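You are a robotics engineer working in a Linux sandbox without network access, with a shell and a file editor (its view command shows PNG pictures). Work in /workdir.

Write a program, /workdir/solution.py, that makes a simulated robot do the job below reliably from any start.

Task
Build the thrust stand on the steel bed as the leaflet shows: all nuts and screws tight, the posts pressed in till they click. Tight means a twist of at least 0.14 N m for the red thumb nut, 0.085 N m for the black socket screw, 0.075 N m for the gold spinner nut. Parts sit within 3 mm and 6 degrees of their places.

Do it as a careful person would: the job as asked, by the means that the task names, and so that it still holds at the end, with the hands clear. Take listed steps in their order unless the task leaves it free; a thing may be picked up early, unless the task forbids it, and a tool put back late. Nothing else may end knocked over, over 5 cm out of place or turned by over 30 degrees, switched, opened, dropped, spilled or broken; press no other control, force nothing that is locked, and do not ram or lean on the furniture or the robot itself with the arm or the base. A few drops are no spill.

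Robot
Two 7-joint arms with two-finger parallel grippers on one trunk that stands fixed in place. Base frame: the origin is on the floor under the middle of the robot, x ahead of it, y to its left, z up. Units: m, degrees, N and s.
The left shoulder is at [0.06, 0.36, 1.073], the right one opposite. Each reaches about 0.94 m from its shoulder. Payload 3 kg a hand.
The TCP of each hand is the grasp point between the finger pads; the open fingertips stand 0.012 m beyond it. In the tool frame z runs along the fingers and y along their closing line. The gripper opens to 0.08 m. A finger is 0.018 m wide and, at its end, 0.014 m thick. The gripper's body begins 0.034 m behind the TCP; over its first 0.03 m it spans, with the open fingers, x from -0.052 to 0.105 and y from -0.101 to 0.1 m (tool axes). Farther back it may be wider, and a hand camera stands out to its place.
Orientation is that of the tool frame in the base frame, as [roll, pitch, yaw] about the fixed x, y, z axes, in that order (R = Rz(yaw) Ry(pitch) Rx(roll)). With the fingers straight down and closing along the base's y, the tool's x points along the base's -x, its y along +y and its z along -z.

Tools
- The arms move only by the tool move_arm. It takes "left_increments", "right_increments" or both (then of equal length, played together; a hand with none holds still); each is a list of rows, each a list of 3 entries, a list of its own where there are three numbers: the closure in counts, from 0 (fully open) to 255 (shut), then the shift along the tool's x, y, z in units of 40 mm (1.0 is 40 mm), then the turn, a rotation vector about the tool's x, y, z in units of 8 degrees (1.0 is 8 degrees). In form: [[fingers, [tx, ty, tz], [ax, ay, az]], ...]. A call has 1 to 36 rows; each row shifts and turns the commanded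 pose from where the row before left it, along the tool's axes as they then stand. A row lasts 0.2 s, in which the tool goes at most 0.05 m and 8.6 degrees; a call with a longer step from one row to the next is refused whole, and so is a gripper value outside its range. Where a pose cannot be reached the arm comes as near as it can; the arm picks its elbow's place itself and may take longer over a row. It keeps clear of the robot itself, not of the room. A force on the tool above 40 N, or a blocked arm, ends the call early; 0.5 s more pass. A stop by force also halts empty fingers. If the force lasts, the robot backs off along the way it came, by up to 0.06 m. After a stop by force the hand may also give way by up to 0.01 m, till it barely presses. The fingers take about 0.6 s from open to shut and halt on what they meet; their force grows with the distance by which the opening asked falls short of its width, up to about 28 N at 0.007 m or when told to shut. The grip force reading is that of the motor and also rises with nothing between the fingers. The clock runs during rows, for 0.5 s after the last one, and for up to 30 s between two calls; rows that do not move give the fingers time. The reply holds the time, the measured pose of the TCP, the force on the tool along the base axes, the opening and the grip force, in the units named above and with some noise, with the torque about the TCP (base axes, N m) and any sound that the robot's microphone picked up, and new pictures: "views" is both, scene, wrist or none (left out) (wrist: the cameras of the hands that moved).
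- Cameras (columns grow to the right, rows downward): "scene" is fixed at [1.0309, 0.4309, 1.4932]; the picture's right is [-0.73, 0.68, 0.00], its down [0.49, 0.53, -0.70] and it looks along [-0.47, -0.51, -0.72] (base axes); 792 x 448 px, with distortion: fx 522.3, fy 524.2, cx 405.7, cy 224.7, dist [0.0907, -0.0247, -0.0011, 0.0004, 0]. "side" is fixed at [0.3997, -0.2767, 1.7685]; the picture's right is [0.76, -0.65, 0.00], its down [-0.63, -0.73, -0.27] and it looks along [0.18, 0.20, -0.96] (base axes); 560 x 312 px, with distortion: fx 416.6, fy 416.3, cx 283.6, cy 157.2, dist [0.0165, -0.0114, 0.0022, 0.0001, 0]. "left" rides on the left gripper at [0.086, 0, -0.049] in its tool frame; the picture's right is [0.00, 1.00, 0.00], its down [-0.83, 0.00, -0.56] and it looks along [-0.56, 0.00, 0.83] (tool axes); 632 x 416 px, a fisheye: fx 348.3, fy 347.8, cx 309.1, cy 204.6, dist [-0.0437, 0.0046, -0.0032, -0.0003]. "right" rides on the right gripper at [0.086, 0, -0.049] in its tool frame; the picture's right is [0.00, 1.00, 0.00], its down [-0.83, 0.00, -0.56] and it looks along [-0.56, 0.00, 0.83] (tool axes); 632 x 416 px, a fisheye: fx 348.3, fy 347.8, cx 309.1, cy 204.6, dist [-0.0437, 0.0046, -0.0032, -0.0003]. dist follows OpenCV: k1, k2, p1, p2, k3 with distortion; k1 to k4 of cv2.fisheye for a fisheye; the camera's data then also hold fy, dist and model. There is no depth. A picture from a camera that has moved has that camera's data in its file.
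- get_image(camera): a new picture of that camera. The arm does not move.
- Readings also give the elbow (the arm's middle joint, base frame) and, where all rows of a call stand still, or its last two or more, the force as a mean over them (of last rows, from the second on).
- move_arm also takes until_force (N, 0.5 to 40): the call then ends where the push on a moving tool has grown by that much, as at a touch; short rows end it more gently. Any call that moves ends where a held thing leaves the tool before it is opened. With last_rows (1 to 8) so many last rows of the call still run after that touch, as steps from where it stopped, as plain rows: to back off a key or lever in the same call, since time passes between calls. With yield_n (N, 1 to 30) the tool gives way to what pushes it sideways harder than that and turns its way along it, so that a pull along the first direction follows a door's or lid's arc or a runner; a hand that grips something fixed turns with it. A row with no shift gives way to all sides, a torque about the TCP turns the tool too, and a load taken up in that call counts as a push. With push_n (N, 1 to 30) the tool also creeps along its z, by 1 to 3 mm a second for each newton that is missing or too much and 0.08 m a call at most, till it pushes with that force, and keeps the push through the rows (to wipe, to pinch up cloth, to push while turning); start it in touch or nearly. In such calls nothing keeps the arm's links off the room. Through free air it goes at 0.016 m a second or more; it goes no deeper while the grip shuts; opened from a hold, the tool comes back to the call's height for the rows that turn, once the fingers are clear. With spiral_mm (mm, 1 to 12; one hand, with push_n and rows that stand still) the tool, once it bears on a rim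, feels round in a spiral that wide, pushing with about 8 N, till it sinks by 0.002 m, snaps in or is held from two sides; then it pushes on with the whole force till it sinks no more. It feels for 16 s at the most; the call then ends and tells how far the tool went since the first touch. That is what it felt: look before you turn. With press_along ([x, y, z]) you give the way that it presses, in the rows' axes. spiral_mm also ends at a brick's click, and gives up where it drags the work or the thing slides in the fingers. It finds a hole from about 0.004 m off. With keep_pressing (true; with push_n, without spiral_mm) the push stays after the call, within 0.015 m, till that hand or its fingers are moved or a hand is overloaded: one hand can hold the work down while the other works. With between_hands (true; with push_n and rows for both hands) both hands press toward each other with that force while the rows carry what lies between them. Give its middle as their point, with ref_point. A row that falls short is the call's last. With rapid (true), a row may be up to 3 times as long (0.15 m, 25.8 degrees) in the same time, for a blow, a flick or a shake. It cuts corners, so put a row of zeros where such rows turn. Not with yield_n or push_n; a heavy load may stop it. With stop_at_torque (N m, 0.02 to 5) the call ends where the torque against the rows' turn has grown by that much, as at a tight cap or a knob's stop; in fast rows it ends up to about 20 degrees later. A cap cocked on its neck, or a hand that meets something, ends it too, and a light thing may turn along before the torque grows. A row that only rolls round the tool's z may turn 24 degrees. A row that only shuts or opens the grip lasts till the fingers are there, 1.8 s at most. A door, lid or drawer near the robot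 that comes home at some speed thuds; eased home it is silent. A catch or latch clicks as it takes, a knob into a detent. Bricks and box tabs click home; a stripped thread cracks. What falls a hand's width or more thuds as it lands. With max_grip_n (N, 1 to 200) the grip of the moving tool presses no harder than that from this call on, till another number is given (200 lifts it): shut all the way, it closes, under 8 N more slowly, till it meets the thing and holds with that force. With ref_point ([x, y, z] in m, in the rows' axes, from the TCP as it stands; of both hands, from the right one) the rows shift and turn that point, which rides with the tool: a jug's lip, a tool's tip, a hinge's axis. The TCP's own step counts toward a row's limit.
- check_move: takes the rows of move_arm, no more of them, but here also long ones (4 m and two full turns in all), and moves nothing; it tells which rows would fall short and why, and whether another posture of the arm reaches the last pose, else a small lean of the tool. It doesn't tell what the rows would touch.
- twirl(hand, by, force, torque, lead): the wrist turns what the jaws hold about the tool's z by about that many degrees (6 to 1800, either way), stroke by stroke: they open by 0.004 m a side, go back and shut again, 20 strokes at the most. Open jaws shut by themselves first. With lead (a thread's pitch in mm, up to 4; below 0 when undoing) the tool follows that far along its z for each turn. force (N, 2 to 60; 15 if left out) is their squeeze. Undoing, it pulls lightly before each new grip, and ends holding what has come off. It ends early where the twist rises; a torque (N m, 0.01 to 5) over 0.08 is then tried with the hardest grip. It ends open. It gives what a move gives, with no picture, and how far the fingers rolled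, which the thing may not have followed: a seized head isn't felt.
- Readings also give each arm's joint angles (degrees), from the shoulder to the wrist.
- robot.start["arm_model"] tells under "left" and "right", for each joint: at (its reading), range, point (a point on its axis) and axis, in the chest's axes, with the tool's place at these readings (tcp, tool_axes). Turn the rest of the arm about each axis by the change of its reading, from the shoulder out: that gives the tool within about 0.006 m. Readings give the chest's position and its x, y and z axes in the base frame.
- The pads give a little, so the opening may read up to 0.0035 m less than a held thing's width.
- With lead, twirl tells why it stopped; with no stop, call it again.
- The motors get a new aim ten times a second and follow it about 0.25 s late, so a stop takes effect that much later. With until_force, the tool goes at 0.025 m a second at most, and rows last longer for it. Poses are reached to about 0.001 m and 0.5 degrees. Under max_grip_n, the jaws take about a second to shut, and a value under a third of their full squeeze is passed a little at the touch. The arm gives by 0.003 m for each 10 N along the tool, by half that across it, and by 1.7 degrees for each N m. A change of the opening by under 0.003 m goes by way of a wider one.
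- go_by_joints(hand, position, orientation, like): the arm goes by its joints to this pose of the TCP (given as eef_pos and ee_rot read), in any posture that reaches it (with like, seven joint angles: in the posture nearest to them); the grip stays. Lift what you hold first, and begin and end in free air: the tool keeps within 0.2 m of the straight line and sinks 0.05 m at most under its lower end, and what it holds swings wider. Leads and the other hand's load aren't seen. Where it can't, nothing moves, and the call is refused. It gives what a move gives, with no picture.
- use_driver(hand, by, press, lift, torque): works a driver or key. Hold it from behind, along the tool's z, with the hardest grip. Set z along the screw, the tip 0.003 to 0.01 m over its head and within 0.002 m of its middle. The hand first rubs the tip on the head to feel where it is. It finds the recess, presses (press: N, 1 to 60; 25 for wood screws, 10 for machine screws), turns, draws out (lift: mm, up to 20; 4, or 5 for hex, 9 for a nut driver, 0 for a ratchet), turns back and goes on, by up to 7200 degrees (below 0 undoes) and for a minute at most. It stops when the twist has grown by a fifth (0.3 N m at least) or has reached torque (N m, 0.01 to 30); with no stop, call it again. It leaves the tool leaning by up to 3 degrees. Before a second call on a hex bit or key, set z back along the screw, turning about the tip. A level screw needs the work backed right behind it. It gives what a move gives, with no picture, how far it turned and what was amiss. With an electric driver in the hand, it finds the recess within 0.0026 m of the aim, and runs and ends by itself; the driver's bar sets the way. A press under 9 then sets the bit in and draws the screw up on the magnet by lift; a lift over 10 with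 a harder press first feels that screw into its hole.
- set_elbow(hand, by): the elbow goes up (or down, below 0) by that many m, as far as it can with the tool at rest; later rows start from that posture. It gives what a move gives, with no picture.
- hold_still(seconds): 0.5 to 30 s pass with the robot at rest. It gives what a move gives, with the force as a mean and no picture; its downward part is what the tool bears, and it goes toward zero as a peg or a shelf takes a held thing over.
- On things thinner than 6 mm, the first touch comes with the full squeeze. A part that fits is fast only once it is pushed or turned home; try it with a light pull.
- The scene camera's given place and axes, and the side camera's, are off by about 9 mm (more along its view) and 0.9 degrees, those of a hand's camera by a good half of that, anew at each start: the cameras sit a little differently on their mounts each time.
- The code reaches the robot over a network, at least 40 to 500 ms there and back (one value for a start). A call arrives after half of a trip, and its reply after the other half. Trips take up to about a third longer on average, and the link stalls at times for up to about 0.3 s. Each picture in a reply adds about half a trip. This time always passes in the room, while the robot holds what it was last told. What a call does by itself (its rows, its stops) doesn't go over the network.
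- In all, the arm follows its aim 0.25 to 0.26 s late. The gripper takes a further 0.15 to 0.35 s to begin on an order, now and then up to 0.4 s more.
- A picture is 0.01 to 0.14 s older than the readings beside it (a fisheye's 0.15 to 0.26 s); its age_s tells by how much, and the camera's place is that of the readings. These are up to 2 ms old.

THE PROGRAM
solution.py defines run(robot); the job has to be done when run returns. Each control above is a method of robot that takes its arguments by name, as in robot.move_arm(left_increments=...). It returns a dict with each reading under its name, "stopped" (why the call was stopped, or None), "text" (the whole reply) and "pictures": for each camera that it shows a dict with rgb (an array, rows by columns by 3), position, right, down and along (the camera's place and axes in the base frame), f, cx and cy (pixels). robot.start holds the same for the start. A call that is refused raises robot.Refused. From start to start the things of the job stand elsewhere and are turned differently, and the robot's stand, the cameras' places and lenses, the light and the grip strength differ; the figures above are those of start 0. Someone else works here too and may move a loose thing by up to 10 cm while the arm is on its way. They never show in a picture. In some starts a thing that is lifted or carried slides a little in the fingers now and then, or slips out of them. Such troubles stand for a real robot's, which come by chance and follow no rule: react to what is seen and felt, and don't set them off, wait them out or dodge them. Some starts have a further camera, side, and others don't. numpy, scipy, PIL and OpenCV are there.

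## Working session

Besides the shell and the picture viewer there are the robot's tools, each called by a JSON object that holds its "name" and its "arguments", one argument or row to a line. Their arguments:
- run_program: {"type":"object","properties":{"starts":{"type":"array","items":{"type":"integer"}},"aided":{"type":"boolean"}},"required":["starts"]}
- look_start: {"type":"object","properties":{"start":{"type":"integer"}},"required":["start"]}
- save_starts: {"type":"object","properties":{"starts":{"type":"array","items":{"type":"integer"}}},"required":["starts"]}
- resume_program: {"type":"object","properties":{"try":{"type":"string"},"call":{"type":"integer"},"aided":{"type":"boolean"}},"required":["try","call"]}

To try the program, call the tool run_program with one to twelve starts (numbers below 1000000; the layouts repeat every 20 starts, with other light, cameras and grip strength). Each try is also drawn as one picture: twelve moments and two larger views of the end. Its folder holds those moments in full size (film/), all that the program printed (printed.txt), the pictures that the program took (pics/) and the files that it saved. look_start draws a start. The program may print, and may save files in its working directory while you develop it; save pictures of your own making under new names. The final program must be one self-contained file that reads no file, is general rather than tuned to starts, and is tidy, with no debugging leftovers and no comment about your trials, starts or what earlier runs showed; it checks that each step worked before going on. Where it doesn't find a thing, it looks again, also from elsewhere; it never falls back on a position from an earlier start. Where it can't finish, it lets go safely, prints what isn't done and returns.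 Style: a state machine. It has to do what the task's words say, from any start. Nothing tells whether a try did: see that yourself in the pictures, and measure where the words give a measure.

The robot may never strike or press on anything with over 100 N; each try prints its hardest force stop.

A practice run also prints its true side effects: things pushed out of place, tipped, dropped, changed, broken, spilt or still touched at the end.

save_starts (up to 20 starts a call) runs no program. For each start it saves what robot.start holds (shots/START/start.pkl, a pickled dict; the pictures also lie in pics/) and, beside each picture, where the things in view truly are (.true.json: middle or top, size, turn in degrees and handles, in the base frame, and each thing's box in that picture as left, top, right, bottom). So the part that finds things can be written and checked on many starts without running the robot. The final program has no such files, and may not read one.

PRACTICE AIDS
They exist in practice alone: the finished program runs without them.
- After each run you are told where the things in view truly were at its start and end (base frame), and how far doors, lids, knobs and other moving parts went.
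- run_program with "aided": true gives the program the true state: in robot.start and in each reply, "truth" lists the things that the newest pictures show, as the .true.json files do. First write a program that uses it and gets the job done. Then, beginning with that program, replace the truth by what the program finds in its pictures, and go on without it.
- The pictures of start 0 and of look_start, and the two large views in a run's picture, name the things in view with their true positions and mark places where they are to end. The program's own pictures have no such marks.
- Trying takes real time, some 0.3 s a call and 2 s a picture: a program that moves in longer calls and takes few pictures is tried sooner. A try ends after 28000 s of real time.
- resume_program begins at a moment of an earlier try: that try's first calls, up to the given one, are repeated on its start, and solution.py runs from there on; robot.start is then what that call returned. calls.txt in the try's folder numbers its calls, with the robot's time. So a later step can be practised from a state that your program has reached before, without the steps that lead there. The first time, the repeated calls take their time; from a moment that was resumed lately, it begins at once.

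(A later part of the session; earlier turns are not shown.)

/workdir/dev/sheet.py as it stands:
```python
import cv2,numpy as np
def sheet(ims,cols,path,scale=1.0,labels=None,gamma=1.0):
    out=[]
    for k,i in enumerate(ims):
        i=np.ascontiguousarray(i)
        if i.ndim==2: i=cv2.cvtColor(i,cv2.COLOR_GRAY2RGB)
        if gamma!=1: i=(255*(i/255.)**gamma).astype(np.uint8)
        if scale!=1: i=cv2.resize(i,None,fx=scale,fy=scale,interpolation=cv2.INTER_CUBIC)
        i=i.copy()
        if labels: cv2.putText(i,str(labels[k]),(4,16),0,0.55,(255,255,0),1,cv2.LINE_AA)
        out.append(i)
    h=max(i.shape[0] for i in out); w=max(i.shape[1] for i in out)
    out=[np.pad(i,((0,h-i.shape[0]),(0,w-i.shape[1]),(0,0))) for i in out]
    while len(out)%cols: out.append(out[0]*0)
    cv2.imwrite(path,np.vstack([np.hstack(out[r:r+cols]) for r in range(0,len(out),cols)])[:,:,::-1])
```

```bash
cd /workdir/dev; cat p6_plan.py; sed -n 1,330p p7_job.py
```

```text
# --------------------------------------------------------------------------
# Planning: poses that are in reach and clear of everything, and ways to them
# --------------------------------------------------------------------------

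PAD_MIDDLE = (0, 4)
PAD_SPOTS = (PAD_MIDDLE, (2.5, 4), (-2.5, 4), (0, 7), (5.5, 5), (-5.5, 5), (0, 9.5),
             (4, 8), (-4, 8), (6.5, 9.5), (-6.5, 9.5))
TILTS = range(-45, 46, 5)
ROLLS = (0, 5, -5, 10, -10)
LIFT_TO_SPARE = 0.09


@dataclass
class Grasp:
    approach: np.ndarray  # pose of the thing in the tool frame before the fingers shut
    hold: np.ndarray      # the same once the pads have lined it up
    contact: np.ndarray   # where the pads touch it, in the tool frame
    width: float
    opening: float        # of the fingers before and after


def strains(bench, hand, tools, opening, skip=None):
    """A cost for each tool pose: 0 with room to spare, infinite if it can't be taken."""
    _, firsts, copies = np.unique(tools.reshape(-1, 16).round(4) + 0.0, axis=0,
                                  return_index=True, return_inverse=True)
    tools, relief = tools[firsts], bench.relief(skip)
    costs = np.zeros(len(tools))

    def charge(chosen, room, least, ample):
        costs[chosen] += np.where(room < least, np.inf, ramp(room, ample, least))
        return np.flatnonzero(np.isfinite(costs))

    alive = np.arange(len(tools))
    for shape, margin, least in ((fingers(opening), Relief.TIGHT, 0.9 * MM), (HAND, Relief.FAIR, 4 * MM)):
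        alive = charge(alive, bench.wall_gap(apply_each(tools[alive], shape.corners)), 4 * MM, 20 * MM)
        points = apply_each(tools[alive], shape.cloud)
        costs[alive] += 1.5 * (relief.headroom(points, margin + 1) < least)
        alive = charge(alive, relief.headroom(points, margin), least, 2 * least)
    for lift in (0, LIFT_TO_SPARE):
        if len(alive):
            joints, room = hand.arm.solve(raised(tools[alive], lift))
            links = hand.arm.links(joints)
            charge(alive, np.minimum(bench.wall_gap(links), relief.headroom(links, Relief.WIDE)), 4 * MM, 30 * MM)
            alive = charge(alive, room, 3, 18)
    return costs[copies.ravel()]


def turning_cost(hand, tools):
    """A small cost for turning the hand away from where it is."""
    cosines = np.einsum("ij,nij->n", hand.aim[:3, :3], tools[:, :3, :3]) / 2 - 0.5
    return 0.1 * np.arccos(np.clip(cosines, -1, 1))


def easiest(bench, hand, tools, opening, extra=0.0, skip=None):
    """The index of the best of some tool poses, or None."""
    tools = np.asarray(tools)
    costs = strains(bench, hand, tools, opening, skip) + turning_cost(hand, tools) + extra
    return int(costs.argmin()) if np.isfinite(costs.min()) else None


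def grip_frames(thing):
    """For each grip width, the tool frames that close on the thing with a level closing line."""
    down = -thing.pose[:3, 2] if lean_of(thing.pose) < 20 else -UP
    lines = [thing.pose[:3, :3] @ turn("z", yaw)[:3, 0] for _, yaw, _ in thing.kind.grips]
    most_slope = min(0.35, min(abs(line @ down) for line in lines) + 0.05)
    frames = {}
    for (point, _, width), line in zip(thing.kind.grips, lines):
        for side in (line, -line) if abs(line @ down) < most_slope else ():
            frame = shift(*apply(thing.pose, np.array(point) * MM))
            across = unit(np.cross(side, down))
            frame[:3, :3] = np.stack([across, side, np.cross(across, side)], 1)
            frames.setdefault(width * MM, []).append(frame)
    return frames


def plan_grasp(bench, hand, thing, goals, goal_costs):
    """The best grasp that can be had both where the thing is and at one of the goals."""
    groups = []
    for rank, (width, frames) in enumerate(grip_frames(thing).items()):
        for roll, tilt, (x, z), spare in itertools.product(ROLLS, TILTS, PAD_SPOTS, (16, 8)):
            if not roll or (thing.kind.shape.radius < 20 * MM and tilt <= 30 and spare == 8):
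                cost = 3 * rank + abs(roll) + abs(tilt) / 8 + math.dist((x, z), PAD_MIDDLE) / 4 + 2 * (spare < 16)
                groups.append((cost, width, np.array(frames), roll, tilt, np.array([x, 0, z]) * MM, spare * MM))
    best_cost, best = np.inf, None
    for cost, width, frames, roll, tilt, contact, spare in sorted(groups, key=lambda group: group[0]):
        if cost > best_cost - 0.5:
            break
        opening = min(FULL_OPENING, width + spare)
        stance = turn("y", -tilt) @ shift(*-contact)
        tools, holds = frames @ turn("x", roll) @ stance, inverse(frames @ stance) @ thing.pose
        costs = cost + strains(bench, hand, tools, opening, thing) + turning_cost(hand, tools)
        alive = [index for index in np.flatnonzero(costs < best_cost)
                 if HAND.depth(apply(holds[index], thing.kind.shape.probes)).min() > 1.5 * MM]
        if alive:
            placing = (goals[None] @ inverse(holds[alive])[:, None]).reshape(-1, 4, 4)
            placing = strains(bench, hand, placing, opening, thing).reshape(len(alive), -1)
            costs = costs[alive] + (placing + goal_costs).min(1)
            if costs.min() < best_cost:
                best_cost, index = costs.min(), alive[costs.argmin()]
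                best = Grasp(inverse(tools[index]) @ thing.pose, holds[index], contact, width, opening)
    return best


def plan_view(bench, hand, target, reach, yaw, tilt):
    """A tool pose from which the camera looks at a point, about as asked, or None."""
    options = list(itertools.product((1, 1.25, 1.6), range(-180, 180, 15), range(-30, 31, 10)))
    costs = np.array([8 * (farther - 1) + abs(aside) / 25 + abs(more) / 12 for farther, aside, more in options])
    tools = np.array([pointing_down(target, yaw + aside, tilt + more)
                      @ shift(*(-farther * reach * CAMERA_SIGHT - CAMERA_ON_TOOL))
                      for farther, aside, more in options])
    for chosen in (costs < 2, costs < 5, costs < np.inf):
        index = easiest(bench, hand, tools[chosen], FULL_OPENING, costs[chosen])
        if index is not None:
            return tools[chosen][index]
    return None


def plan_way(bench, hand, goal):
    """Poses that lead up and across, over everything in the way, to above a goal."""
    ends, _ = hand.arm.solve([hand.aim, goal])
    count = math.ceil(max(np.degrees(np.abs(ends[1] - ends[0]).max()) / 7, distance(hand.aim, goal) / 0.03))
    tools, _, _ = hand.arm.forward(np.linspace(*ends, max(count, 1) + 1))
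    tools[0], tools[-1] = hand.aim, goal
    asked = FULL_OPENING * (1 - hand.closure / SHUT)
    cloud = [HAND.cloud[::3], fingers(hand.opening).probes]
    cloud.append(apply(hand.hold, hand.load.kind.shape.probes) if hand.load else fingers(asked).probes)
    cloud = np.vstack(cloud)
    tools[:, 1, 3] += np.maximum(0, 15 * MM - bench.wall_gap(apply_each(tools, cloud)))
    points = apply_each(tools, cloud)
    room = np.minimum(bench.relief().headroom(points, Relief.WIDE) - (0.03 if hand.load else 0.02),
                      points[..., 2].min(1) - bench.height - 0.06)
    heights = np.pad(tools[:, 2, 3] - room, 1, "edge")
    heights = np.max([heights[:-2], heights[1:-1], heights[2:], np.linspace(*tools[[0, -1], 2, 3], len(tools))], 0)
    tools[:, 2, 3] = np.minimum(np.maximum.accumulate(heights), np.maximum.accumulate(heights[::-1])[::-1])
    return [raised(hand.aim, tools[0, 2, 3] - hand.aim[2, 3]), *tools, raised(goal, tools[-1, 2, 3] - goal[2, 3])]


def travel(bench, hand, goal):
    if distance(hand.aim, goal) < 8 * MM and angle_between(hand.aim, goal) < 4:
        hand.follow([goal])
        return
    way = plan_way(bench, hand, goal)
    stride = 0.035 if hand.load else 0.045
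    hand.follow(way, stride)
    if abs(math.degrees(hand.joints[2])) > 15 or distance(hand.pose, way[-1]) > 6 * MM:
        hand.take_posture(way[-1])
    if distance(hand.aim, goal) > 0.1 * MM:
        hand.follow([goal], stride)


# --------------------------------------------------------------------------
# The job, as the leaflet shows it
# --------------------------------------------------------------------------

@dataclass(eq=False)
class Step:
    """One part and its place. Lengths are in millimetres."""
    part: str
    base: str
    place: tuple          # in the frame of the base
    entry: float          # height over the place at which the part meets its guide
    loose: float = 0.0    # height at which it rests till it is fastened
    bias: float = 0.0     # degrees by which it is set against the drag of a later nut
    lead: float = 0.0     # pitch of a nut that the fingers turn
    torque: float = 0.0   # twist that tightens it
    push: float = 0.0     # force that presses it home
    presses: tuple = ()   # points of the part for a fingertip to press on


DRIVER_HOME = Step("driver", "driver stand", (0, 0, 4), 36)
DRIVER_ASIDE = Step("driver", "driver stand", (-91, 0, 3), 11)
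LEAFLET_STEPS = (
    Step("spacer", "bed", (np.mean(STUDS), 0, 0), 46),
    Step("load cell", "bed", (0, 0, 12), 34),
    *(Step("thumb nut", "bed", (x, 0, 34), 12, loose=6.5, lead=1.0, torque=0.2) for x in STUDS),
    Step("motor", "load cell", (0, 0, 14), 8),
    *(Step("screw", "load cell", (x, 0, 16), 12, loose=5, torque=0.13) for x in sorted(SCREW_HOLES)),
    DRIVER_HOME,
    Step("propeller", "load cell", (0, 0, 48), 14, bias=2),
    Step("spinner nut", "load cell", (0, 0, 57), 5, loose=3, lead=0.8, torque=0.12),
    *(Step("post", "bed", (x, y, -8), 8, loose=1.7, push=18, presses=((0, 0, 75.5),)) for x, y in GUARD_SPOTS),
    Step("guard ring", "bed", (0, 0, 55.5), 12, push=9, presses=tuple((x, y, 16) for x, y in GUARD_SPOTS)),
)
SCREW_STEPS = [step for step in LEAFLET_STEPS if step.part == "screw"]
LOOSE_PARTS = ("guard ring", "load cell", "motor", "spacer", "propeller", "thumb nut", "spinner nut", "screw")
PEG_HEIGHT = 13 * MM

FIRST_LOOKS = ((0.5, -0.25), (0.5, 0.0), (0.6, -0.2), (0.5, -0.4))
PARKING = {"left": pointing_down((0.30, 0.62, 1.15)), "right": pointing_down((0.40, -0.36, 1.12))}
SURVEY_LOOKS = ((-0.1, -0.22, -25), (-0.1, 0.0, -25), (-0.1, 0.24, -25),
                (0.1, 0.24, -10), (0.1, 0.0, -10), (0.1, -0.22, -10))
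CALIBRATION_LOOKS = ((0.2, -90, 0), (0.15, -90, -25), (0.2, 0, 15), (0.2, 0, -30),
                     (0.15, 90, -25), (0.2, 90, 0), (0.18, 170, -15))
MOUNT_DOUBT = spread(5, 5, 7, 0.6, 0.6, 0.6)
HOVER = 70 * MM
MOST_SETBACKS = 12


class State(enum.Enum):
    PREPARE = enum.auto()
    SURVEY = enum.auto()
    NEXT_STEP = enum.auto()
    LOCATE = enum.auto()
    GRIP = enum.auto()
    STAGE = enum.auto()
    DRIVE = enum.auto()
    CARRY = enum.auto()
    SET_IN = enum.auto()
    CHECK = enum.auto()
    TWIRL = enum.auto()
    PRESS = enum.auto()
    RECOVER = enum.auto()
    INSPECT = enum.auto()
    GIVE_UP = enum.auto()
    DONE = enum.auto()


class Builder:
    """The state machine. Each state is the method of its name and returns the next state."""

    def __init__(self, robot):
        self.right, self.left = Hand(robot, "right"), Hand(robot, "left")
        self.hand = self.right
        self.bench = Bench()
        self.first_view = None
        self.surveyed = False
        self.step = self.thing = self.goal = None
        self.agenda = list(LEAFLET_STEPS)
        self.seated = {}       # step -> the thing that sits at its place
        self.fastened = set()
        self.done = set()
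        self.tight_calls = 0
        self.setbacks = 0

    def run(self):
        state = State.PREPARE
        while state is not State.DONE:
            try:
                state = getattr(self, state.name.lower())()
            except Trouble as trouble:
                print(f"Setback: {trouble}.")
                if isinstance(trouble, Dropped):
                    self.lose(self.hand.load, apply(self.hand.pose @ self.hand.hold, self.hand.load.kind.shape.centre))
                    self.hand.load = None
                self.setbacks += 1
                state = State.RECOVER if self.setbacks <= MOST_SETBACKS else State.GIVE_UP

    # ---- Looking -----------------------------------------------------------

    def look_at(self, target, reach, yaw=0.0, tilt=0.0):
        """A list with one view of the point, or with none if the hand can't get there."""
        tool = plan_view(self.bench, self.right, target, reach, yaw, tilt)
        if tool is None:
            return []
        self.right.ask_opening(FULL_OPENING)
        travel(self.bench, self.right, tool)
        return [self.right.look()]

    def look_twice_at(self, target, reach):
        yaw = wrap(yaw_of(self.right.aim) - 180)
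        return self.look_at(target, reach, yaw, -10) + self.look_at(target, reach, yaw - math.copysign(90, yaw - 30), 0)

    def look_round(self, yaw=0.0):
        middle = self.bench.named("bed")[0].centre
        return [view for x, y, tilt in SURVEY_LOOKS
                for view in self.look_at((middle[0] + x, middle[1] + y, self.bench.height), 0.3, yaw, tilt)]

    def find_loose_parts(self, views):
        """Gives a pose to each loose part that has none yet and shows in the views."""
        bench = self.bench
        for name in LOOSE_PARTS:
            missing = [thing for thing in bench.named(name) if thing.pose is None]
            support = PEG_HEIGHT * (name == "propeller")
            fits = bench.detect(KINDS[name], views, bench.area(), support, count=6 * len(missing)) if missing else []
            for thing in missing:
                score, pose = best_of([fit for fit in fits if bench.overlap(thing.kind.shape, fit[1]) < 2 * MM])
                thing.pose = pose if score > LEAST_MERIT else None

    def calibrate(self, views, reaches, marks_only=False):
        """Fits the camera's mount and the bed together; what else is known moves with the bed."""
        bed = self.bench.named("bed")[0]
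        pose = refine(BED, bed.pose, views, bed.pose, spread(10, 10, 5, yaw=2), self.bench.blockers(bed),
                      reaches, marks_only, MOUNT_DOUBT)
        correction = pose @ inverse(bed.pose)
        for thing in self.bench.known():
            thing.pose = correction @ thing.pose
        self.bench.height = pose[2, 3] - 10 * MM

    def measure(self, thing):
        """Takes the place of a part on which others are to sit."""
        views = self.look_twice_at(apply(thing.pose, (0, 0, 0.02)), 0.15)
        shape, blockers = thing.kind.shape, self.bench.blockers(thing)
        level = flat(*thing.pose[:2, 3], self.bench.height + 22 * MM, yaw_of(thing.pose))
        score, pose = settle_on(thing.kind, level, views, blockers, 3) if views else (0, None)
        if score < LEAST_MERIT:
            raise Trouble(f"the {thing.kind.name} can't be seen in its place")
        thing.pose = refine(shape, pose, views, pose, spread(0.5, 0.5, yaw=0.3), blockers, (1.5, 1, 1), True)

    def holders(self, kind):
        """Poses in which a thing of a kind would stand in a holder or sit on its guide."""
        poses = []
        if kind.name == "post":
            poses += [rack.pose @ shift(x * MM, 0, 6 * MM) for rack in self.bench.named("rack") for x in RACK_HOLES]
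        if self.step and self.step.part == kind.name:
            poses += [raised(self.place(self.step), height * MM) for height in np.arange(0, self.step.entry + 5, 5)]
        taken = [thing.pose for thing in self.bench.known() if thing.kind is kind]
        return [pose for pose in poses if all(distance(pose, other) > 8 * MM for other in taken)]

    def fit_in_holder(self, kind, pose, views, skip=None):
        lean = min(8.0, 0.2 / kind.shape.radius)
        yaw = lean * (kind.period > 0)
        return fit_within(kind.shape, pose, views, self.bench.blockers(skip), kind.shape.centre * (1, 1, 0),
                          spread(0, 0, 3, lean / 2, lean / 2, yaw), spread(0.6, 0.6, 2, lean / 2, lean / 2, yaw))

    def candidates(self, kind, views, area):
        """(merit, pose) pairs for all ways in which a thing may lie in an area, best first."""
        fits = [self.fit_in_holder(kind, pose, nearest_views(pose[:3, 3] + kind.shape.centre, views) or views)
                for pose in self.holders(kind) if common_area(area, area_round(pose[:3, 3], 5 * MM))]
        supports = [(0.0, common_area(area, self.bench.area()))]
        for name, height in (("bed", 10 * MM), ("propeller stand", PEG_HEIGHT), ("load cell", 44 * MM)):
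            for below in self.bench.named(name):
                if below.pose is not None and (name != "load cell" or below in self.seated.values()):
                    corners = apply(below.pose, below.kind.shape.corners)
                    supports.append((height, common_area(area, zip(corners.min(0), corners.max(0)))))
        for (height, part), fall in itertools.product(supports, ((0, 0), *kind.falls)):
            if part:
                fits += self.bench.detect(kind, views, part, height, fall, count=4)
        return sorted(fits, key=lambda fit: -fit[0])

    def examine(self, thing, pose):
        """Looks closely at a spot where the thing may be; gives the best merit and pose."""
        kind, shape = thing.kind, thing.kind.shape
        middle = apply(pose, shape.centre)
        thing.pose = pose
        try:
            views = self.look_twice_at(middle, 0.13 + 0.7 * shape.radius)
        finally:
            thing.pose = None
        fits = self.candidates(kind, views, area_round(middle, 15 * MM)) if views else []
        for _, start in fits[:2] + [(0, pose)] * bool(views):
            score, propped = fit_within(shape, start, views, self.bench.blockers(), shape.centre,
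                                        spread(3, 3, 6, 8, 8), spread(3, 3, 5, 10, 10, 5))
            fits.append((score - 0.1, propped))
        return best_of(fits)

    def look_at_load(self):
        """Brings the pose of the held thing up to date; tells how far it has shifted."""
        hand, shape = self.hand, self.hand.load.kind.shape
        view = hand.look()
        score, pose = fit_in_fingers(shape, hand.pose @ hand.hold, view, hand.grasp.contact)
        before = hand.hold
        if score > LEAST_MERIT:
            hand.hold = inverse(hand.pose) @ pose
        return np.linalg.norm(apply(hand.hold, shape.corners) - apply(before, shape.corners), axis=1).max()

    # ---- Places ------------------------------------------------------------

    def place(self, step):
        return self.bench.named(step.base)[0].pose @ shift(*(np.array(step.place) * MM))

    def goals(self):
        """The poses in which the present part may be set in, and their costs."""
        step, period = self.step, self.thing.kind.period
        yaws = np.arange(0, 360, period or 7.5)
        rest = raised(self.place(step), step.loose * MM)
        costs = 10.0 * (np.abs(wrap(yaws)) > 10) * (step is DRIVER_HOME)
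        return np.array([rest @ turn("z", yaw + step.bias) for yaw in yaws]), costs

    def sits(self, step, pose, height_mm):
        """Whether a pose is at the step's place, or no more than so high over it."""
        relative, kind = inverse(self.place(step)) @ pose, KINDS[step.part]
        turned = abs(wrap(yaw_of(relative), kind.period)) if kind.period else 0.0
        heights = apply(relative, kind.shape.corners)[:, 2] - kind.shape.corners[:, 2]
        return (np.hypot(*relative[:2, 3]) < 2.5 * MM and turned < 5 and lean_of(relative) < 10
                and -5 * MM < heights.mean() < height_mm * MM and heights.max() < (height_mm + 2) * MM)

    def is_in(self, pose):
        """Whether the present part is far enough in to be fastened, or to stay."""
        step = self.step
        return self.sits(step, pose, step.entry + 1.5 if step.lead or step.presses else step.loose + 2)

    def staging_goals(self, hand):
        """Poses on a free spot of the mat in which the present part can be set down, and their costs."""
        thing, bench = self.thing, self.bench
        kind, relief = thing.kind, bench.relief(thing)
        free = cv2.distanceTransform(np.uint8(relief.layers[0] < bench.height + MM), cv2.DIST_L2, 5) * relief.CELL
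        (front, back), (right, left) = bench.mat
        inset = kind.shape.radius + 20 * MM
        spots = np.mgrid[front + inset:back - inset:0.01, right + 0.12:left - inset:0.01].reshape(2, -1).T
        merits = np.minimum(free[tuple(relief.cells(spots).T)], inset + 40 * MM)
        for reaching in {hand, self.right}:
            span = np.linalg.norm(spots - reaching.arm.points[0, :2], axis=1)
            merits -= np.maximum(0, np.abs(span - 0.55) - 0.13) + 0.01 * np.abs(span - 0.55)
        rests = [(0, resting(kind.shape))]
        if thing.pose is not None and lean_of(thing.pose) > 30:
            leans = [lean for lean in (-kind.rights_itself, kind.rights_itself) if lean]
            rests += [(3, resting(kind.shape, *fall)) for lean in leans for fall in ((lean, 0), (0, lean))]
            rests += [(20, resting(kind.shape, *fall)) for fall in kind.falls[:1] if lean_of(thing.pose) > 150 > max(fall)]
        options = list(itertools.product(rests, range(0, 360, 15)))
        spot = spots[merits.argmax()]
        return (np.array([flat(*spot, bench.height, yaw) @ rest for (_, rest), yaw in options]),
                np.array([float(cost) for (cost, _), _ in options]))

    def driver_is_in_the_way(self):
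        driver = self.bench.named("driver")[0]
        return (self.thing is not driver and driver.pose is not None and self.sits(DRIVER_HOME, driver.pose, 5)
                and distance(driver.pose, self.thing.pose) < 0.14)

    def plan_driver_detour(self):
        """Has the driver wait in a spare hole of its stand till the present step is done."""
        self.agenda.insert(self.agenda.index(self.step), replace(DRIVER_ASIDE))
        if DRIVER_HOME in self.done:
            self.done.remove(DRIVER_HOME)
            self.agenda.remove(DRIVER_HOME)
            self.agenda.insert(self.agenda.index(self.step) + 1, DRIVER_HOME)

    # ---- Handling ----------------------------------------------------------

    def lose(self, thing, last_seen):
        thing.pose, thing.last_seen = None, last_seen
        self.seated = {step: other for step, other in self.seated.items() if other is not thing}

    def park(self, hand):
        travel(self.bench, hand, PARKING[hand.side])

    def come_down_to(self, tool):
        """Brings the open fingers down round something, from above it."""
        hand = self.hand
        touched = hand.lower(hand.aim[2, 3] - tool[2, 3] - 25 * MM)
        if not touched:
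            hand.home_in(raised(tool, 25 * MM))
            touched = hand.lower(hand.pose[2, 3] - tool[2, 3])
        return not touched or hand.pose[2, 3] - tool[2, 3] < 1.5 * MM

    def pick_up(self, grasp):
        """Grips the present part from above and lifts it."""
        hand, thing = self.hand, self.thing
        tool = thing.pose @ inverse(grasp.approach)
        self.lose(thing, thing.centre)
        if not self.come_down_to(tool):
            raise Trouble(f"the fingers met something on their way to the {thing.kind.name}")
        hand.set_opening(0)
        if not -4.5 * MM < hand.opening - grasp.width < 3 * MM or hand.opening < 2 * MM:
            hand.set_opening(grasp.opening)
            raise Trouble(f"the fingers did not get the {thing.kind.name}")
        x, _, z = apply(inverse(hand.pose) @ tool, grasp.contact) - grasp.contact
        hand.load, hand.grasp, hand.hold = thing, grasp, shift(x, 0, z) @ grasp.hold
        hand.rise(45 * MM)

    def carry_over(self, goals, costs, height):
        """Takes the load to above the best of the goals, and tells which that is."""
        hand = self.hand
        tools = goals @ inverse(hand.hold)
        index = easiest(self.bench, hand, tools, hand.grasp.opening, costs)
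        if index is None:
            index = easiest(self.bench, hand, raised(tools, 4 * MM), hand.opening + 4 * MM, costs)
        if index is not None:
            travel(self.bench, hand, raised(tools[index], height))
            return goals[index]
        return None

    def put_aside(self):
        """Sets the load down on a free spot of the mat."""
        hand, thing = self.hand, self.hand.load
        goal = self.carry_over(*self.staging_goals(hand), 50 * MM)
        hand.lower(56 * MM if goal is not None else hand.pose[2, 3] - self.bench.height, stride=3 * MM)
        self.lose(thing, apply(hand.pose @ hand.hold, thing.kind.shape.centre))
        hand.let_go(hand.grasp.opening)
        hand.rise(HOVER)

    def after_seating(self, pose):
        """Notes that the present part sits at its place, and tells what it needs next."""
        step, thing = self.step, self.thing
        thing.pose, self.seated[step] = pose, thing
        if step.lead and step not in self.fastened:
            return State.TWIRL
        if step.presses and step not in self.fastened:
            return State.PRESS
```

```bash
cd /workdir/dev; sed -n 331,700p p7_job.py; cat build.sh tap.py tail.py hook_a.py
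```

```text
        if (step.lead or step.presses) and not self.sits(step, pose, 1.6):
            self.fastened.discard(step)
            raise Trouble(f"the {step.part} is not right down")
        if step.part == "driver":
            self.seated.pop(step)
            if step is DRIVER_HOME and not self.fastened.issuperset(SCREW_STEPS):
                return State.NEXT_STEP
        self.done.add(step)
        return State.NEXT_STEP

    # ---- The states --------------------------------------------------------

    def prepare(self):
        """Clears the left arm away and finds the bed."""
        self.bench = Bench()
        self.park(self.left)
        for x, y in FIRST_LOOKS:
            self.right.ask_opening(FULL_OPENING)
            travel(self.bench, self.right, pointing_down((x, y, 1.15), 0, -15) @ shift(*-CAMERA_ON_TOOL))
            self.first_view = self.right.look()
            score, pose = best_of(self.bench.detect(KINDS["bed"], [self.first_view], area_round((0.62, -0.2), 0.4, 0.55)))
            if score > SURE_MERIT:
                self.bench.add("bed", pose)
                self.bench.find_mat([self.first_view])
                return State.SURVEY
        raise Trouble("the steel bed is not in sight")

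    def survey(self):
        """Finds everything on the bench, and how the hand's camera sits."""
        bench = self.bench
        bench.unseen_height = KINDS["driver"].shape.height + 15 * MM
        views = [self.first_view] + self.look_round()
        self.calibrate(views, (12, 10, 8, 6, 4, 3, 2, 1.5, 1))
        bench.find_mat(views)
        for name in ("leaflet", "driver stand", "rack"):
            score, pose = best_of(bench.detect(KINDS[name], views, bench.mat, count=8))
            if score < LEAST_MERIT:
                raise Trouble(f"the {name} is not in sight")
            bench.add(name, pose)
        bench.add("driver", bench.named("driver stand")[0].pose @ shift(z=4 * MM))
        for pose in self.holders(KINDS["post"]):
            bench.add("post", pose)
        for step in LEAFLET_STEPS:
            if step.part in LOOSE_PARTS:
                bench.add(step.part)
        self.find_loose_parts(views)
        for yaw in (60, -60):
            if len(bench.known()) < len(bench.things):
                self.find_loose_parts(self.look_round(yaw))
        for propeller in (thing for thing in bench.named("propeller") if thing.pose is not None):
            score, pose = best_of(bench.detect(KINDS["propeller stand"], views, area_round(propeller.centre, 0.04)))
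            bench.add("propeller stand", pose if score > LEAST_MERIT / 2 else None)
        bench.unseen_height = 0.0
        bed = bench.named("bed")[0]
        close = [view for reach, yaw, tilt in CALIBRATION_LOOKS for view in self.look_at(bed.pose[:3, 3], reach, yaw, tilt)]
        self.calibrate(views + close, (8, 6, 4, 3, 2, 1.5, 1))
        self.calibrate(views + close, (2, 1.5, 1, 1), marks_only=True)
        if len(close) < 3 or merit(BED, bed.pose, close, bench.blockers(bed)) < SURE_MERIT:
            raise Trouble("the views of the bed do not agree")
        self.surveyed = True
        return State.NEXT_STEP

    def next_step(self):
        waiting = [step for step in self.agenda if step not in self.done]
        if not waiting:
            return State.INSPECT
        step = waiting[0]
        if step is not self.step:
            if step.part == "motor":
                self.measure(self.bench.named(step.base)[0])
            self.step, self.setbacks, self.tight_calls = step, 0, 0
        if step in self.seated:
            self.thing = self.seated[step]
            return State.CHECK
        spare = [thing for thing in self.bench.named(step.part) if thing not in self.seated.values()]
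        just_lost = [thing for thing in spare if thing.pose is None and thing.last_seen is not None]
        self.thing = (just_lost or sorted(spare, key=lambda thing: 999 if thing.pose is None else lean_of(thing.pose) // 20))[0]
        return State.LOCATE if self.thing.pose is None else State.GRIP

    def locate(self):
        """Searches for the present part: where it was last, then all over the bench."""
        thing = self.thing
        for nearby in (True, False)[thing.last_seen is None:]:
            if nearby:
                views = self.look_twice_at((*thing.last_seen[:2], self.bench.height + 20 * MM), 0.27)
                area = area_round(thing.last_seen, 0.13)
            else:
                views, area = self.look_round(yaw=(0, 45, -45)[self.setbacks % 3]), self.bench.area()
            examined = []
            for score, pose in self.candidates(thing.kind, views, area) if views else ():
                middle = apply(pose, thing.kind.shape.centre)
                if score < LEAST_MERIT / 2 or len(examined) == 3:
                    break
                if all(np.linalg.norm(middle - other) > 20 * MM for other in examined):
                    examined.append(middle)
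                    score, pose = self.examine(thing, pose)
                    if score > max(LEAST_MERIT, SURE_MERIT - 0.03 * self.setbacks):
                        thing.pose = pose
                        return self.after_seating(pose) if self.is_in(pose) else State.NEXT_STEP
        self.setbacks += 2
        raise Trouble(f"the {thing.kind.name} can't be found")

    def grip(self):
        """Looks at the part once more from just above, and picks it up."""
        hand, thing, looked = self.hand, self.thing, False
        for _ in range(4):
            grasp = plan_grasp(self.bench, hand, thing, *self.goals())
            if grasp is None:
                return State.STAGE
            hover = raised(thing.pose @ inverse(grasp.approach), HOVER)
            looked &= distance(hand.aim, hover) < 8 * MM and angle_between(hand.aim, hover) < 10
            hand.ask_opening(grasp.opening)
            travel(self.bench, hand, hover)
            if looked:
                break
            views, looked = [hand.look()], True
            if thing.kind.shape.height > 50 * MM and lean_of(thing.pose) < 20:
                score, pose = self.fit_in_holder(thing.kind, thing.pose, views, thing)
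            else:
                score, pose = settle_on(thing.kind, thing.pose, views, self.bench.blockers(thing), 4)
            if score < (LEAST_MERIT if self.setbacks else SURE_MERIT):
                self.lose(thing, thing.centre)
                raise Trouble(f"the {thing.kind.name} is no longer where it was")
            thing.pose = pose
        else:
            raise Trouble(f"no steady view of the {thing.kind.name} was had")
        self.pick_up(grasp)
        self.look_at_load()
        return State.DRIVE if self.step is DRIVER_HOME else State.CARRY

    def stage(self):
        """Moves a part that can't go straight to its place to a free spot, upright if it can."""
        if self.driver_is_in_the_way():
            self.plan_driver_detour()
            return State.NEXT_STEP
        self.setbacks += 1
        for hand in (self.right, self.left):
            grasp = plan_grasp(self.bench, hand, self.thing, *self.staging_goals(hand))
            if grasp is not None:
                break
        else:
            self.lose(self.thing, self.thing.centre)
            raise Trouble(f"no hand can get at the {self.step.part}")
        if hand is self.left:
            self.park(self.right)
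        self.hand = hand
        hand.ask_opening(grasp.opening)
        travel(self.bench, hand, raised(self.thing.pose @ inverse(grasp.approach), HOVER))
        self.pick_up(grasp)
        self.put_aside()
        return State.RECOVER if self.setbacks <= MOST_SETBACKS else State.GIVE_UP

    def drive(self):
        """Tightens the next loose screw with the driver that the hand holds."""
        hand = self.hand
        step = next((step for step in SCREW_STEPS if step not in self.fastened), None)
        if step is None or step not in self.seated:
            return State.CARRY
        screw = self.seated[step]
        tip_goal = (*self.place(step)[:2, 3], screw.pose[2, 3] + SCREW.height + 6 * MM)
        uprights = np.array([pointing_down(tip_goal, yaw) for yaw in range(0, 360, 15)])
        index = easiest(self.bench, hand, uprights @ shift(*-hand.hold[:3, 3]), hand.opening)
        if index is None:
            raise Trouble("the driver can't be brought over the screw")
        upright = uprights[index]
        travel(self.bench, hand, raised(upright @ shift(*-hand.hold[:3, 3]), 30 * MM))
        self.look_at_load()
        tip = hand.hold[:3, 3]
        if 180 - lean_of(hand.hold) > 2.5:
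            self.setbacks += 1
            return State.CARRY
        if hand.lower(hand.pose[2, 3] - (upright @ shift(*-tip))[2, 3]):
            raise Trouble("the driver's tip met something over the screw")
        hand.home_in(upright @ shift(*-tip), tip)
        for _ in range(10):
            hand.work_driver(3600, step.torque)
            if hand.stop:
                break
            hand.follow([pointing_down(apply(hand.pose, tip), yaw_of(hand.pose) - 180) @ shift(*-tip)])
        stop = hand.stop
        hand.rise(40 * MM)
        score, pose = self.fit_in_holder(screw.kind, raised(self.place(step), 2.5 * MM), [hand.look()], screw)
        if score < LEAST_MERIT / 2:
            self.lose(screw, screw.centre)
            self.done.discard(step)
            raise Trouble("the screw is no longer in its hole")
        screw.pose = pose
        if "twist" not in stop or not self.sits(step, pose, 1.6):
            raise Trouble(f"the screw is not tight yet ({stop or 'it turns on'})")
        self.fastened.add(step)
        return State.DRIVE

    def carry(self):
        """Takes the part to above its place and sees how it sits in the fingers."""
        for _ in range(3):
            self.goal = self.carry_over(*self.goals(), (self.step.entry - self.step.loose + 35) * MM)
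            if self.goal is None:
                break
            if self.look_at_load() < 4 * MM:
                return State.SET_IN
        self.put_aside()
        raise Trouble(f"the {self.step.part} has to be gripped anew")

    def set_in(self):
        """Lowers the part on to its guide, feels it in and lets go."""
        hand, step = self.hand, self.step
        tool = self.goal @ inverse(hand.hold)
        start = raised(tool, (step.entry - step.loose + 3) * MM)
        foot = apply(hand.hold, hand.load.kind.shape.centre * (1, 1, 0))

        def height():
            return (apply(hand.pose @ hand.hold, hand.load.kind.shape.centre) - apply(self.goal, hand.load.kind.shape.centre))[2]

        hand.follow([raised(tool, hand.aim[2, 3] - tool[2, 3])])
        if hand.lower(hand.aim[2, 3] - start[2, 3]):
            raise Trouble(f"the {step.part} touched something too early")
        hand.home_in(start, foot)
        hand.sounds = ""
        hand.lower(height() + 2 * MM, stride=2 * MM)
        if step.push or height() > 1.5 * MM:
            hand.feel_down(step.push or 7, min(6, 3 + self.setbacks))
        if height() > 2.5 * MM:
            self.look_at_load()
            if height() > max(2.5, 0.4 * (step.entry - step.loose)) * MM:
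                if self.setbacks % 4 == 3 and step.part != "driver":
                    hand.rise(step.entry * MM + 10 * MM)
                    self.put_aside()
                raise Trouble(f"the {step.part} did not go in")
        self.thing.pose, self.seated[step] = self.goal, self.thing
        hand.let_go(hand.grasp.opening)
        if step.part == "post" and "snap" in hand.sounds:
            self.fastened.add(step)
        hand.rise(60 * MM)
        return State.CHECK

    def check(self):
        """Sees that the part sits at its place."""
        step, thing = self.step, self.thing
        if np.hypot(*(self.hand.pose[:2, 3] - thing.centre[:2])) < thing.kind.shape.radius:
            views = [self.hand.look()]
        else:
            views = self.look_at(thing.centre, 0.13 + thing.kind.shape.radius)
        place = self.place(step)
        place = place @ turn("z", yaw_of(inverse(place) @ thing.pose))
        heights = np.arange(0, step.entry + 1, 5) if step.lead else [step.loose / 2]
        score, pose = best_of([self.fit_in_holder(thing.kind, raised(place, height * MM), views, thing)
                               for height in heights if views])
        if score < SURE_MERIT - 0.1 or not self.is_in(pose):
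            self.lose(thing, thing.centre)
            raise Trouble(f"the {step.part} is not seen at its place")
        return self.after_seating(pose)

    def twirl(self):
        """Turns the nut on with the fingers; it is tight when the twist has stopped two calls running."""
        hand, step, nut = self.hand, self.step, self.thing
        place = self.place(step)
        spot = (*place[:2, 3], max(nut.pose[2, 3], place[2, 3]) + 15.5 * MM)
        opening = (nut.kind.grips[0][2] + 12) * MM
        tools = [pointing_down(spot, yaw) for yaw in range(0, 360, 15)]
        index = easiest(self.bench, hand, tools, opening, skip=nut)
        if index is None:
            raise Trouble(f"the fingers can't get round the {step.part}")
        hand.ask_opening(opening)
        travel(self.bench, hand, raised(tools[index], 50 * MM))
        if not self.come_down_to(tools[index]):
            raise Trouble(f"the fingers met something on their way to the {step.part}")
        if self.tight_calls and not self.sits(step, nut.pose, 2):
            hand.twirl(-300, step.lead, 2 * step.torque)
            self.setbacks += 2
        hand.twirl(1800, step.lead, step.torque)
        self.tight_calls = self.tight_calls + 1 if "torque" in hand.stop else 0
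        if self.tight_calls >= 2:
            self.fastened.add(step)
        self.setbacks += 0.5
        hand.set_opening(opening)
        hand.rise(50 * MM)
        return State.CHECK if self.setbacks <= MOST_SETBACKS else State.GIVE_UP

    def press(self):
        """Presses the part home with the shut fingers."""
        hand, step, thing = self.hand, self.step, self.thing
        hand.ask_opening(0)
        for point in apply(thing.pose, np.array(step.presses) * MM):
            tools = [pointing_down(point + 18 * MM * UP, yaw) for yaw in range(0, 360, 30)]
            index = easiest(self.bench, hand, tools, 0)
            if index is None:
                raise Trouble(f"the fingers can't get at the {step.part}")
            travel(self.bench, hand, raised(tools[index], 20 * MM))
            self.come_down_to(tools[index])
            hand.lower((12 + step.entry) * MM, step.push, stride=MM)
            hand.rise(30 * MM)
        self.fastened.add(step)
        self.look_at(thing.centre, 0.13 + thing.kind.shape.radius, wrap(yaw_of(hand.aim) - 180))
        return State.CHECK

    def recover(self):
        """Gets the hands clear and takes the job up again."""
        hand = self.hand
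        if hand.pose[2, 3] < self.bench.height + 0.2:
            hand.rise(50 * MM)
        if hand is self.left:
            if hand.load:
                self.put_aside()
            self.park(hand)
            self.hand = self.right
        if not self.surveyed:
            return State.PREPARE
        if self.hand.load:
            return State.DRIVE if self.step is DRIVER_HOME else State.CARRY
        return State.NEXT_STEP

    def inspect(self):
        """Takes a last look at the finished stand and clears the hand away."""
        views = self.look_twice_at(self.place(LEAFLET_STEPS[-1])[:3, 3], 0.22)
        for step, thing in self.seated.items():
            if step.part in ("propeller", "guard ring") and views:
                _, pose = self.fit_in_holder(thing.kind, thing.pose, views, thing)
                if not self.sits(step, pose, 2):
                    print(f"The {step.part} is not quite at its place.")
        self.park(self.right)
        print("The thrust stand is built.")
        return State.DONE

    def give_up(self):
        """Lets go safely and tells what is not done."""
        for action in (self.put_aside,) * bool(self.hand.load) + (lambda: self.park(self.hand),):
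            try:
                action()
            except Trouble as trouble:
                print(f"Setback: {trouble}.")
        undone = [step.part for step in LEAFLET_STEPS
                  if step not in self.done or (step in SCREW_STEPS and step not in self.fastened)]
        print("Not done: " + ", ".join(undone) + ".")
        return State.DONE


def run(robot):
    Builder(robot).run()
#!/bin/bash
# build.sh            -> plain program;  build.sh dev [extra.py] -> with logging tail
cd /workdir/dev
cat p[0-9]*.py > ../solution.py
if [ "$1" = dev ]; then cat tap.py tail.py $2 >> ../solution.py; fi
python3 -m py_compile ../solution.py && wc -l ../solution.py
import time as _t, pickle as _pk
class Tap:
    """development only: logs every call"""
    def __init__(s,r):
        s._r=r; s.start=r.start; s.Refused=r.Refused; s._f=open('log.txt','w'); s._n=0; s._t0=_t.time()
    def __getattr__(s,name):
        fn=getattr(s._r,name)
        def call(**k):
            s._n+=1
            d={a:(('%d rows g%d'%(len(b),b[-1][0])) if a.endswith('increments') else b) for a,b in k.items()}
            try: rep=fn(**k)
            except s._r.Refused as e:
                s._f.write('#%d %s %s REFUSED %s\n'%(s._n,name,d,e)); s._f.flush(); raise
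            h=k.get('hand') or ('left' if 'left_increments' in k and 'right_increments' not in k else 'right')
            known=('clock','left_','right_','chest','left joints','right joints','taken')
            extra=[l for l in rep['text'].split('\n') if not l.startswith(known)]
            st=''
            if h+'_eef_pos' in rep:
                st='q%s '%[round(x) for x in rep[h+'_joint angles']]+'t%.1f p%s r%s F%s M%s w%.4f gf%.1f'%(rep['clock'],rep[h+'_eef_pos'],rep[h+'_ee_rot'],rep[h+'_contact_force'],rep[h+'_moment'],rep[h+'_gripper_width'],rep[h+'_finger_force'])
            s._f.write('#%d [%.0f] %s %s %s %s %s\n'%(s._n,_t.time()-s._t0,name,d,st,('STOP '+str(rep['stopped'])) if rep.get('stopped') else '',' | '.join(extra))); s._f.flush()
            s.last=rep
            return rep
        return call

# ---- development logging
import sys as _sys, traceback as _tb
PICS=[]; CUR={'b':None,'state':'','truth':[]}
_NM={'spacer':'block','load cell':'cell','thumb nut':'thumb','spinner nut':'spinner'}
_OR={'block':(0,0,6),'cell':(-53.5,0,13.25),'thumb':(0,0,7),'motor':(0,0,24),'screw':(0,0,9),'driver':(0,0,71.5),'propeller':(0,0,4.5),'spinner':(0,0,11),'post':(0,0,38),'guard ring':(6.75,0,8),'bed':(-30,0,18)}
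def say(*a):
    CUR['f'].write(' '.join(str(x) for x in a)+'\n'); CUR['f'].flush()
def _ps(P): return 'None' if P is None else '(%.1f,%.1f,%.1f y%.1f l%.1f)'%(*(P[:3,3]*1e3),yaw_of(P),lean_of(P))
def _err(shape,P):
    k=[k for k in KINDS.values() if k.shape is shape]
    if not k or P is None: return ''
    n=_NM.get(k[0].name,k[0].name)
    if n not in _OR: return k[0].name
    c=apply(P,np.array(_OR[n] if n!='guard ring' else (0,0,8))*MM)
    T=[t for t in CUR['truth'] if n in t['name']]
    if not T: return n
    def cen(t): return np.array(t['centre'])-(apply(turn('z',t['yaw']),(6.75*MM,0,0)) if n=='guard ring' else 0)
    t=min(T,key=lambda t:np.linalg.norm(cen(t)-c))
    return '%s err(%.1f,%.1f,%.1f) yaw%.1f truelean%d'%(n,*((c-cen(t))*1e3),wrap(yaw_of(P)-t['yaw'],k[0].period) if k[0].period else 0,t['tilt'])
def _wrap_look():
    old=Hand.look
    def look(s):
        v=old(s); rep=s.robot.last; CUR['truth']=rep.get('truth') or []
        pic=dict(rep['pictures'][s.side]); pic['rgb']=cv2.imencode('.png',np.asarray(pic['rgb']))[1]
        b=CUR['b']
        _pk.dump(dict(n=s.robot._n,tag='%s %s'%(CUR['state'],b.step.part if b.step else ''),pic=pic,pose=s.pose.copy(),w=s.opening,truth=CUR['truth'],mount=s.mount.copy(),
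            things=[(t.kind.name,t.pose) for t in b.bench.things],load=(s.load.kind.name,s.hold,s.grasp.contact) if s.load else None,height=b.bench.height),CUR['p']); CUR['p'].flush()
        return v
    Hand.look=look
    g=globals()
    oldf=g['fit_in_fingers']
    def fif(shape,pose,view,contact):
        sc,P=oldf(shape,pose,view,contact); d=pose_twist(inverse(pose)@P)
        say('    #%d in hand %.2f moved(%.1f,%.1f,%.1f) turned %.1f'%(CUR['r']._n,sc,*((apply(P,shape.centre)-apply(pose,shape.centre))*1e3),angle_between(P,pose)),_err(shape,P)); return sc,P
    g['fit_in_fingers']=fif
    olds=g['settle_on']
    def so(kind,pose,views,bl,span):
        sc,P=olds(kind,pose,views,bl,span)
        if _sys._getframe(1).f_code.co_name!='detect': say('    #%d settle %.2f'%(CUR['r']._n,sc),_ps(P),_err(kind.shape,P))
        return sc,P
    g['settle_on']=so
    oldp=g['plan_grasp']
    def pg(bench,hand,thing,*a,**k):
        t=_t.process_time(); G=oldp(bench,hand,thing,*a,**k)
        say('    grasp',None if G is None else '%s tool%s contact%s open%.0f'%(hand.side,_ps(thing.pose@inverse(G.approach)@turn('y',180))+(' roll%.0f'%angle_between(G.hold,G.approach)),(G.contact*1e3).round(1),G.opening*1e3),'cpu%.1f'%(_t.process_time()-t)); return G
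    g['plan_grasp']=pg
    oldh=Builder.fit_in_holder
    def fh(s,kind,pose,views,skip=None):
        sc,P=oldh(s,kind,pose,views,skip)
        if skip is not None: say('    #%d holder %.2f'%(CUR['r']._n,sc),_ps(P),'rel',_ps(inverse(s.place(s.step))@P) if CUR['state']!='grip' else '',_err(kind.shape,P))
        return sc,P
    Builder.fit_in_holder=fh
    oldc=Builder.candidates
    def cand(s,kind,views,area):
        F=oldc(s,kind,views,area); say('    #%d candidates'%CUR['r']._n,*['%.2f%s'%(sc,_ps(P)) for sc,P in F[:3]]); return F
    Builder.candidates=cand
    olde=Builder.examine
    def ex(s,thing,pose):
        sc,P=olde(s,thing,pose); say('    #%d examine %.2f'%(CUR['r']._n,sc),_ps(P),_err(thing.kind.shape,P)); return sc,P
    Builder.examine=ex
    for st in State:
        if st is State.DONE: continue
        def mk(name,fn):
            def w(s):
                CUR['state']=name; r=CUR['r']
                say('#%d t%.0f cpu%.0f %s %s sb%.1f'%(r._n,r.last['clock'],_t.process_time()-CUR['t0'],name.upper(),s.step.part if s.step else '',s.setbacks))
                try: out=fn(s)
                except Trouble as e: say('  !! #%d'%r._n,type(e).__name__,e); raise
                if name=='survey':
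                    say('    mount',(pose_twist(s.right.mount)*[1e3,1e3,1e3,57.3,57.3,57.3]).round(2),'mat',np.round(s.bench.mat,3).tolist())
                    for t in s.bench.things: say('     ',t.kind.name,_ps(t.pose))
                if CUR.get('hook'): out=CUR['hook'](s,name,out) or out
                return out
            return w
        setattr(Builder,st.name.lower(),mk(st.name.lower(),getattr(Builder,st.name.lower())))
_wrap_look()
def run(robot):
    CUR['f']=open('out.txt','w'); CUR['p']=open('pics.pk','wb'); CUR['t0']=_t.process_time()
    CUR['r']=r=Tap(robot); r.last=robot.start
    CUR['b']=b=Builder(r)
    try: b.run()
    except Exception: say(_tb.format_exc()); print('CRASH',_tb.format_exc()[-400:])
    say('END t%.0f cpu%.0f'%(r.last['clock'],_t.process_time()-CUR['t0']))
import os as _os
_S=int(_os.getcwd().split('start')[-1]) if 'start' in _os.getcwd() else -1
def _hook(b,name,out):
    if name=='survey' and _S==17: b.agenda.insert(0,replace(DRIVER_ASIDE))
    if name=='survey' and _S==6:
        h=b.right; wall=b.bench.mat[1][0]-MAT_TO_WALL; x=b.bench.named('bed')[0].centre[0]-0.18
        for yaw,tilt,gap in ((-90,0,.075),(-90,30,.05),(0,0,.125)):
            P=pointing_down((x,wall+gap,.93),yaw,tilt); h.ask_opening(0); travel(b.bench,h,P); h.home_in(P)
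            h._play(h._rows_to(shift(y=-.04)@h.aim,2*MM),until_force=3)
            L=h.arm.links(h.joints[None])
            say('WALL',yaw,tilt,h.stop[:60],'model gap hand %.1f fingers %.1f links %.1f'%(b.bench.wall_gap(apply(h.pose,HAND.corners))*1e3,b.bench.wall_gap(apply(h.pose,fingers(0).corners))*1e3,b.bench.wall_gap(L)[0]*1e3),_ps(h.pose),np.degrees(h.joints).round())
            h.follow([shift(y=.05)@h.aim])
    if CUR['r'].last['clock']>2400: return State.DONE
CUR['hook']=_hook
```

```bash
cd /workdir/dev; cat lib.py o.sh lg.sh ed.py; ls /workdir; ls /workdir/runs 2>/dev/null | head -40
```

```text
# dev: loads the parts of the program into this namespace + helpers
import glob,os,pickle,time
_d=os.path.dirname(os.path.abspath(__file__))
for _f in sorted(glob.glob(_d+'/p[0-9]*.py')): exec(compile(open(_f).read(),_f,'exec'))
from sheet import sheet
np.set_printoptions(precision=2,suppress=True,linewidth=200)
def load(run,cam='right'):
    L=[l for l in pickle.load(open(glob.glob('/workdir/runs/%s/log.pkl'%run)[0],'rb')) if l['cam']==cam and l['tag']]
    m=np.eye(4); V=[]
    for l in L:
        v=View(l['pic'],m,l['pose'],l['w']); v.tag=l['tag']; v.truth=l['truth'] or []; V.append(v)
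    return V
def overlay(items,view,size=330,pad=14,gamma=0.75,blockers=(),dots=True):
    ls=[Outline(s,p,view,blockers) for s,p in items]
    px=np.vstack([l.pixels for l in ls])
    if not len(px): return np.zeros((size,size,3),np.uint8)
    c=(px.min(0)+px.max(0))/2; h=np.ptp(px,axis=0).max()/2+pad; k=size/2/h
    A=np.array([[k,0,size/2-k*c[0]],[0,k,size/2-k*c[1]]])
    im=cv2.warpAffine(view.rgb,A,(size,size),flags=cv2.INTER_CUBIC); im=(255*(im/255.)**gamma).astype(np.uint8)
    if dots:
      for p in px@A[:,:2].T+A[:,2]: cv2.circle(im,tuple(np.round(p*16).astype(int).tolist()),12,(255,255,0),-1,cv2.LINE_AA,4)
    return im
def show_twist(T): t=pose_twist(T); return np.append(t[:3]*1e3,np.degrees(t[3:]))
ORIGIN={'block':(0,0,6),'cell':(-53.5,0,13.25),'thumb':(0,0,7),'motor':(0,0,24),'screw':(0,0,9),'driver':(0,0,71.5),'propeller':(0,0,4.5),'spinner':(0,0,11),'post':(0,0,38),'guard ring':(6.75,0,8),'bed':(-30,0,18)}
def true_poses(truth,name):
    return [flat(*t['centre'],t['yaw'])@shift(*(-np.array(ORIGIN[name])*MM)) for t in truth if name in t['name']]
def loadc(run,s):
    V=load('%s_start%d'%(run,s)); m,P=pickle.load(open(_d+'/cal%d.pk'%s,'rb')); V[0].mount[:]=m; return V,P
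SH={'block':SPACER,'cell':CELL,'thumb':THUMB_NUT,'motor':MOTOR,'screw':SCREW,'driver':DRIVER,'propeller':PROPELLER,'spinner':SPINNER,'post':POST,'guard ring':RING}
def loadp(run):
    f=open('/workdir/runs/%s/pics.pk'%run,'rb'); V=[]
    while True:
        try: d=pickle.load(f)
        except Exception: break
        d['pic']['rgb']=cv2.imdecode(d['pic']['rgb'],1)
        v=View(d['pic'],d['mount'],d['pose'],d['w']); v.__dict__.update({k:d[k] for k in ('n','tag','truth','things','load','height')}); V.append(v)
    for v in V: v.mount=V[-1].mount
    return V
def bench_of(v,skip=()):
    W=Bench(); W.height=v.height; W.unseen_height=0
    for n,p in v.things:
        if n not in skip: W.add(n,p)
    return W
def mosaic(ims,cols,name):
    ims=list(ims); ims+=[np.zeros_like(ims[0])]*(-len(ims)%cols)
    cv2.imwrite('/workdir/v/'+name,np.vstack([np.hstack(ims[i:i+cols]) for i in range(0,len(ims),cols)])[...,::-1])
def crop(v,pt,half,size=400,gamma=.6):
    c=v.project(np.array(pt)); k=size/2/half; A=np.array([[k,0,size/2-k*c[0]],[0,k,size/2-k*c[1]]])
    return (255*(cv2.warpAffine(v.rgb,A,(size,size),flags=cv2.INTER_CUBIC)/255.)**gamma).astype(np.uint8)
def byn(V,n): return [v for v in V if v.n==n][0]
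def ps(P): return 'None' if P is None else '(%.1f,%.1f,%.1f y%.1f l%.1f)'%(*(P[:3,3]*1e3),yaw_of(P),lean_of(P))
#!/bin/bash
# o.sh RUN_startS from_call to_call : trace without the survey list
awk -v a=${2:-0} -v b=${3:-99999} '{ if (match($0,/#[0-9]+/)) n=substr($0,RSTART+1,RLENGTH-1)+0; if (n>=a && n<=b) print }' /workdir/runs/$1/out.txt | grep -v '^      \|NEXT_STEP\|RECOVER' | sed -e 's/ cpu[0-9.]*//; s/^ *//; s/truelean/tl/; s/contact//; s/ roll0//' | cut -c1-${4:-170}
#!/bin/bash
# compact log view: lg.sh RUN_startS from to width
sed -n "${2:-1},${3:-\$}p" /workdir/runs/$1/log.txt | sed -e "s/'right_increments': //; s/'left_increments': /L /; s/'hand': 'right', //; s/'position.*'like': [^]]*]//; s/move_arm //; s/the commanded pose is now the measured one//; s/'//g; s/, /,/g; s/press_along: \[[^]]*\]//; s/ \[[0-9]*\] / /; s/; the commanded pose now lies[^|]*//; s/the force on the tool changed by as much as was asked/TOUCH/g; s/ (right hand)//g; s/STOP stopped in row [0-9]*: \(.\{20\}\)[^|]*stopped in row/STOP/" | { if [ -z "$Q" ]; then sed -e 's/ q\[[^]]*\]//; s/ M\[[^]]*\]//'; else cat; fi; } | cut -c1-${4:-420}
def sub(f,a,b,n=1):
    s=open(f).read(); assert s.count(a)==n,(f,a,s.count(a))
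    open(f,'w').write(s.replace(a,b))
def between(f,a,b,new):
    s=open(f).read(); i=s.index(a); j=s.index(b,i); assert s.count(a)==1,(f,a)
    open(f,'w').write(s[:i]+new+s[j:])
__pycache__
dev
pics
runs
shots
solution.py
start0
v
002_start11
003_start11
004_start11
005_start11
006_start11
007_start11
008_start11
009_start11
010_start0
010_start1
010_start2
010_start3
010_start4
010_start5
011_start11
011_start111
011_start31
011_start51
011_start71
011_start91
012_start1
012_start11
012_start2
012_start3
013_start0
013_start10
013_start13
013_start17
013_start18
013_start5
013_start6
013_start9
```

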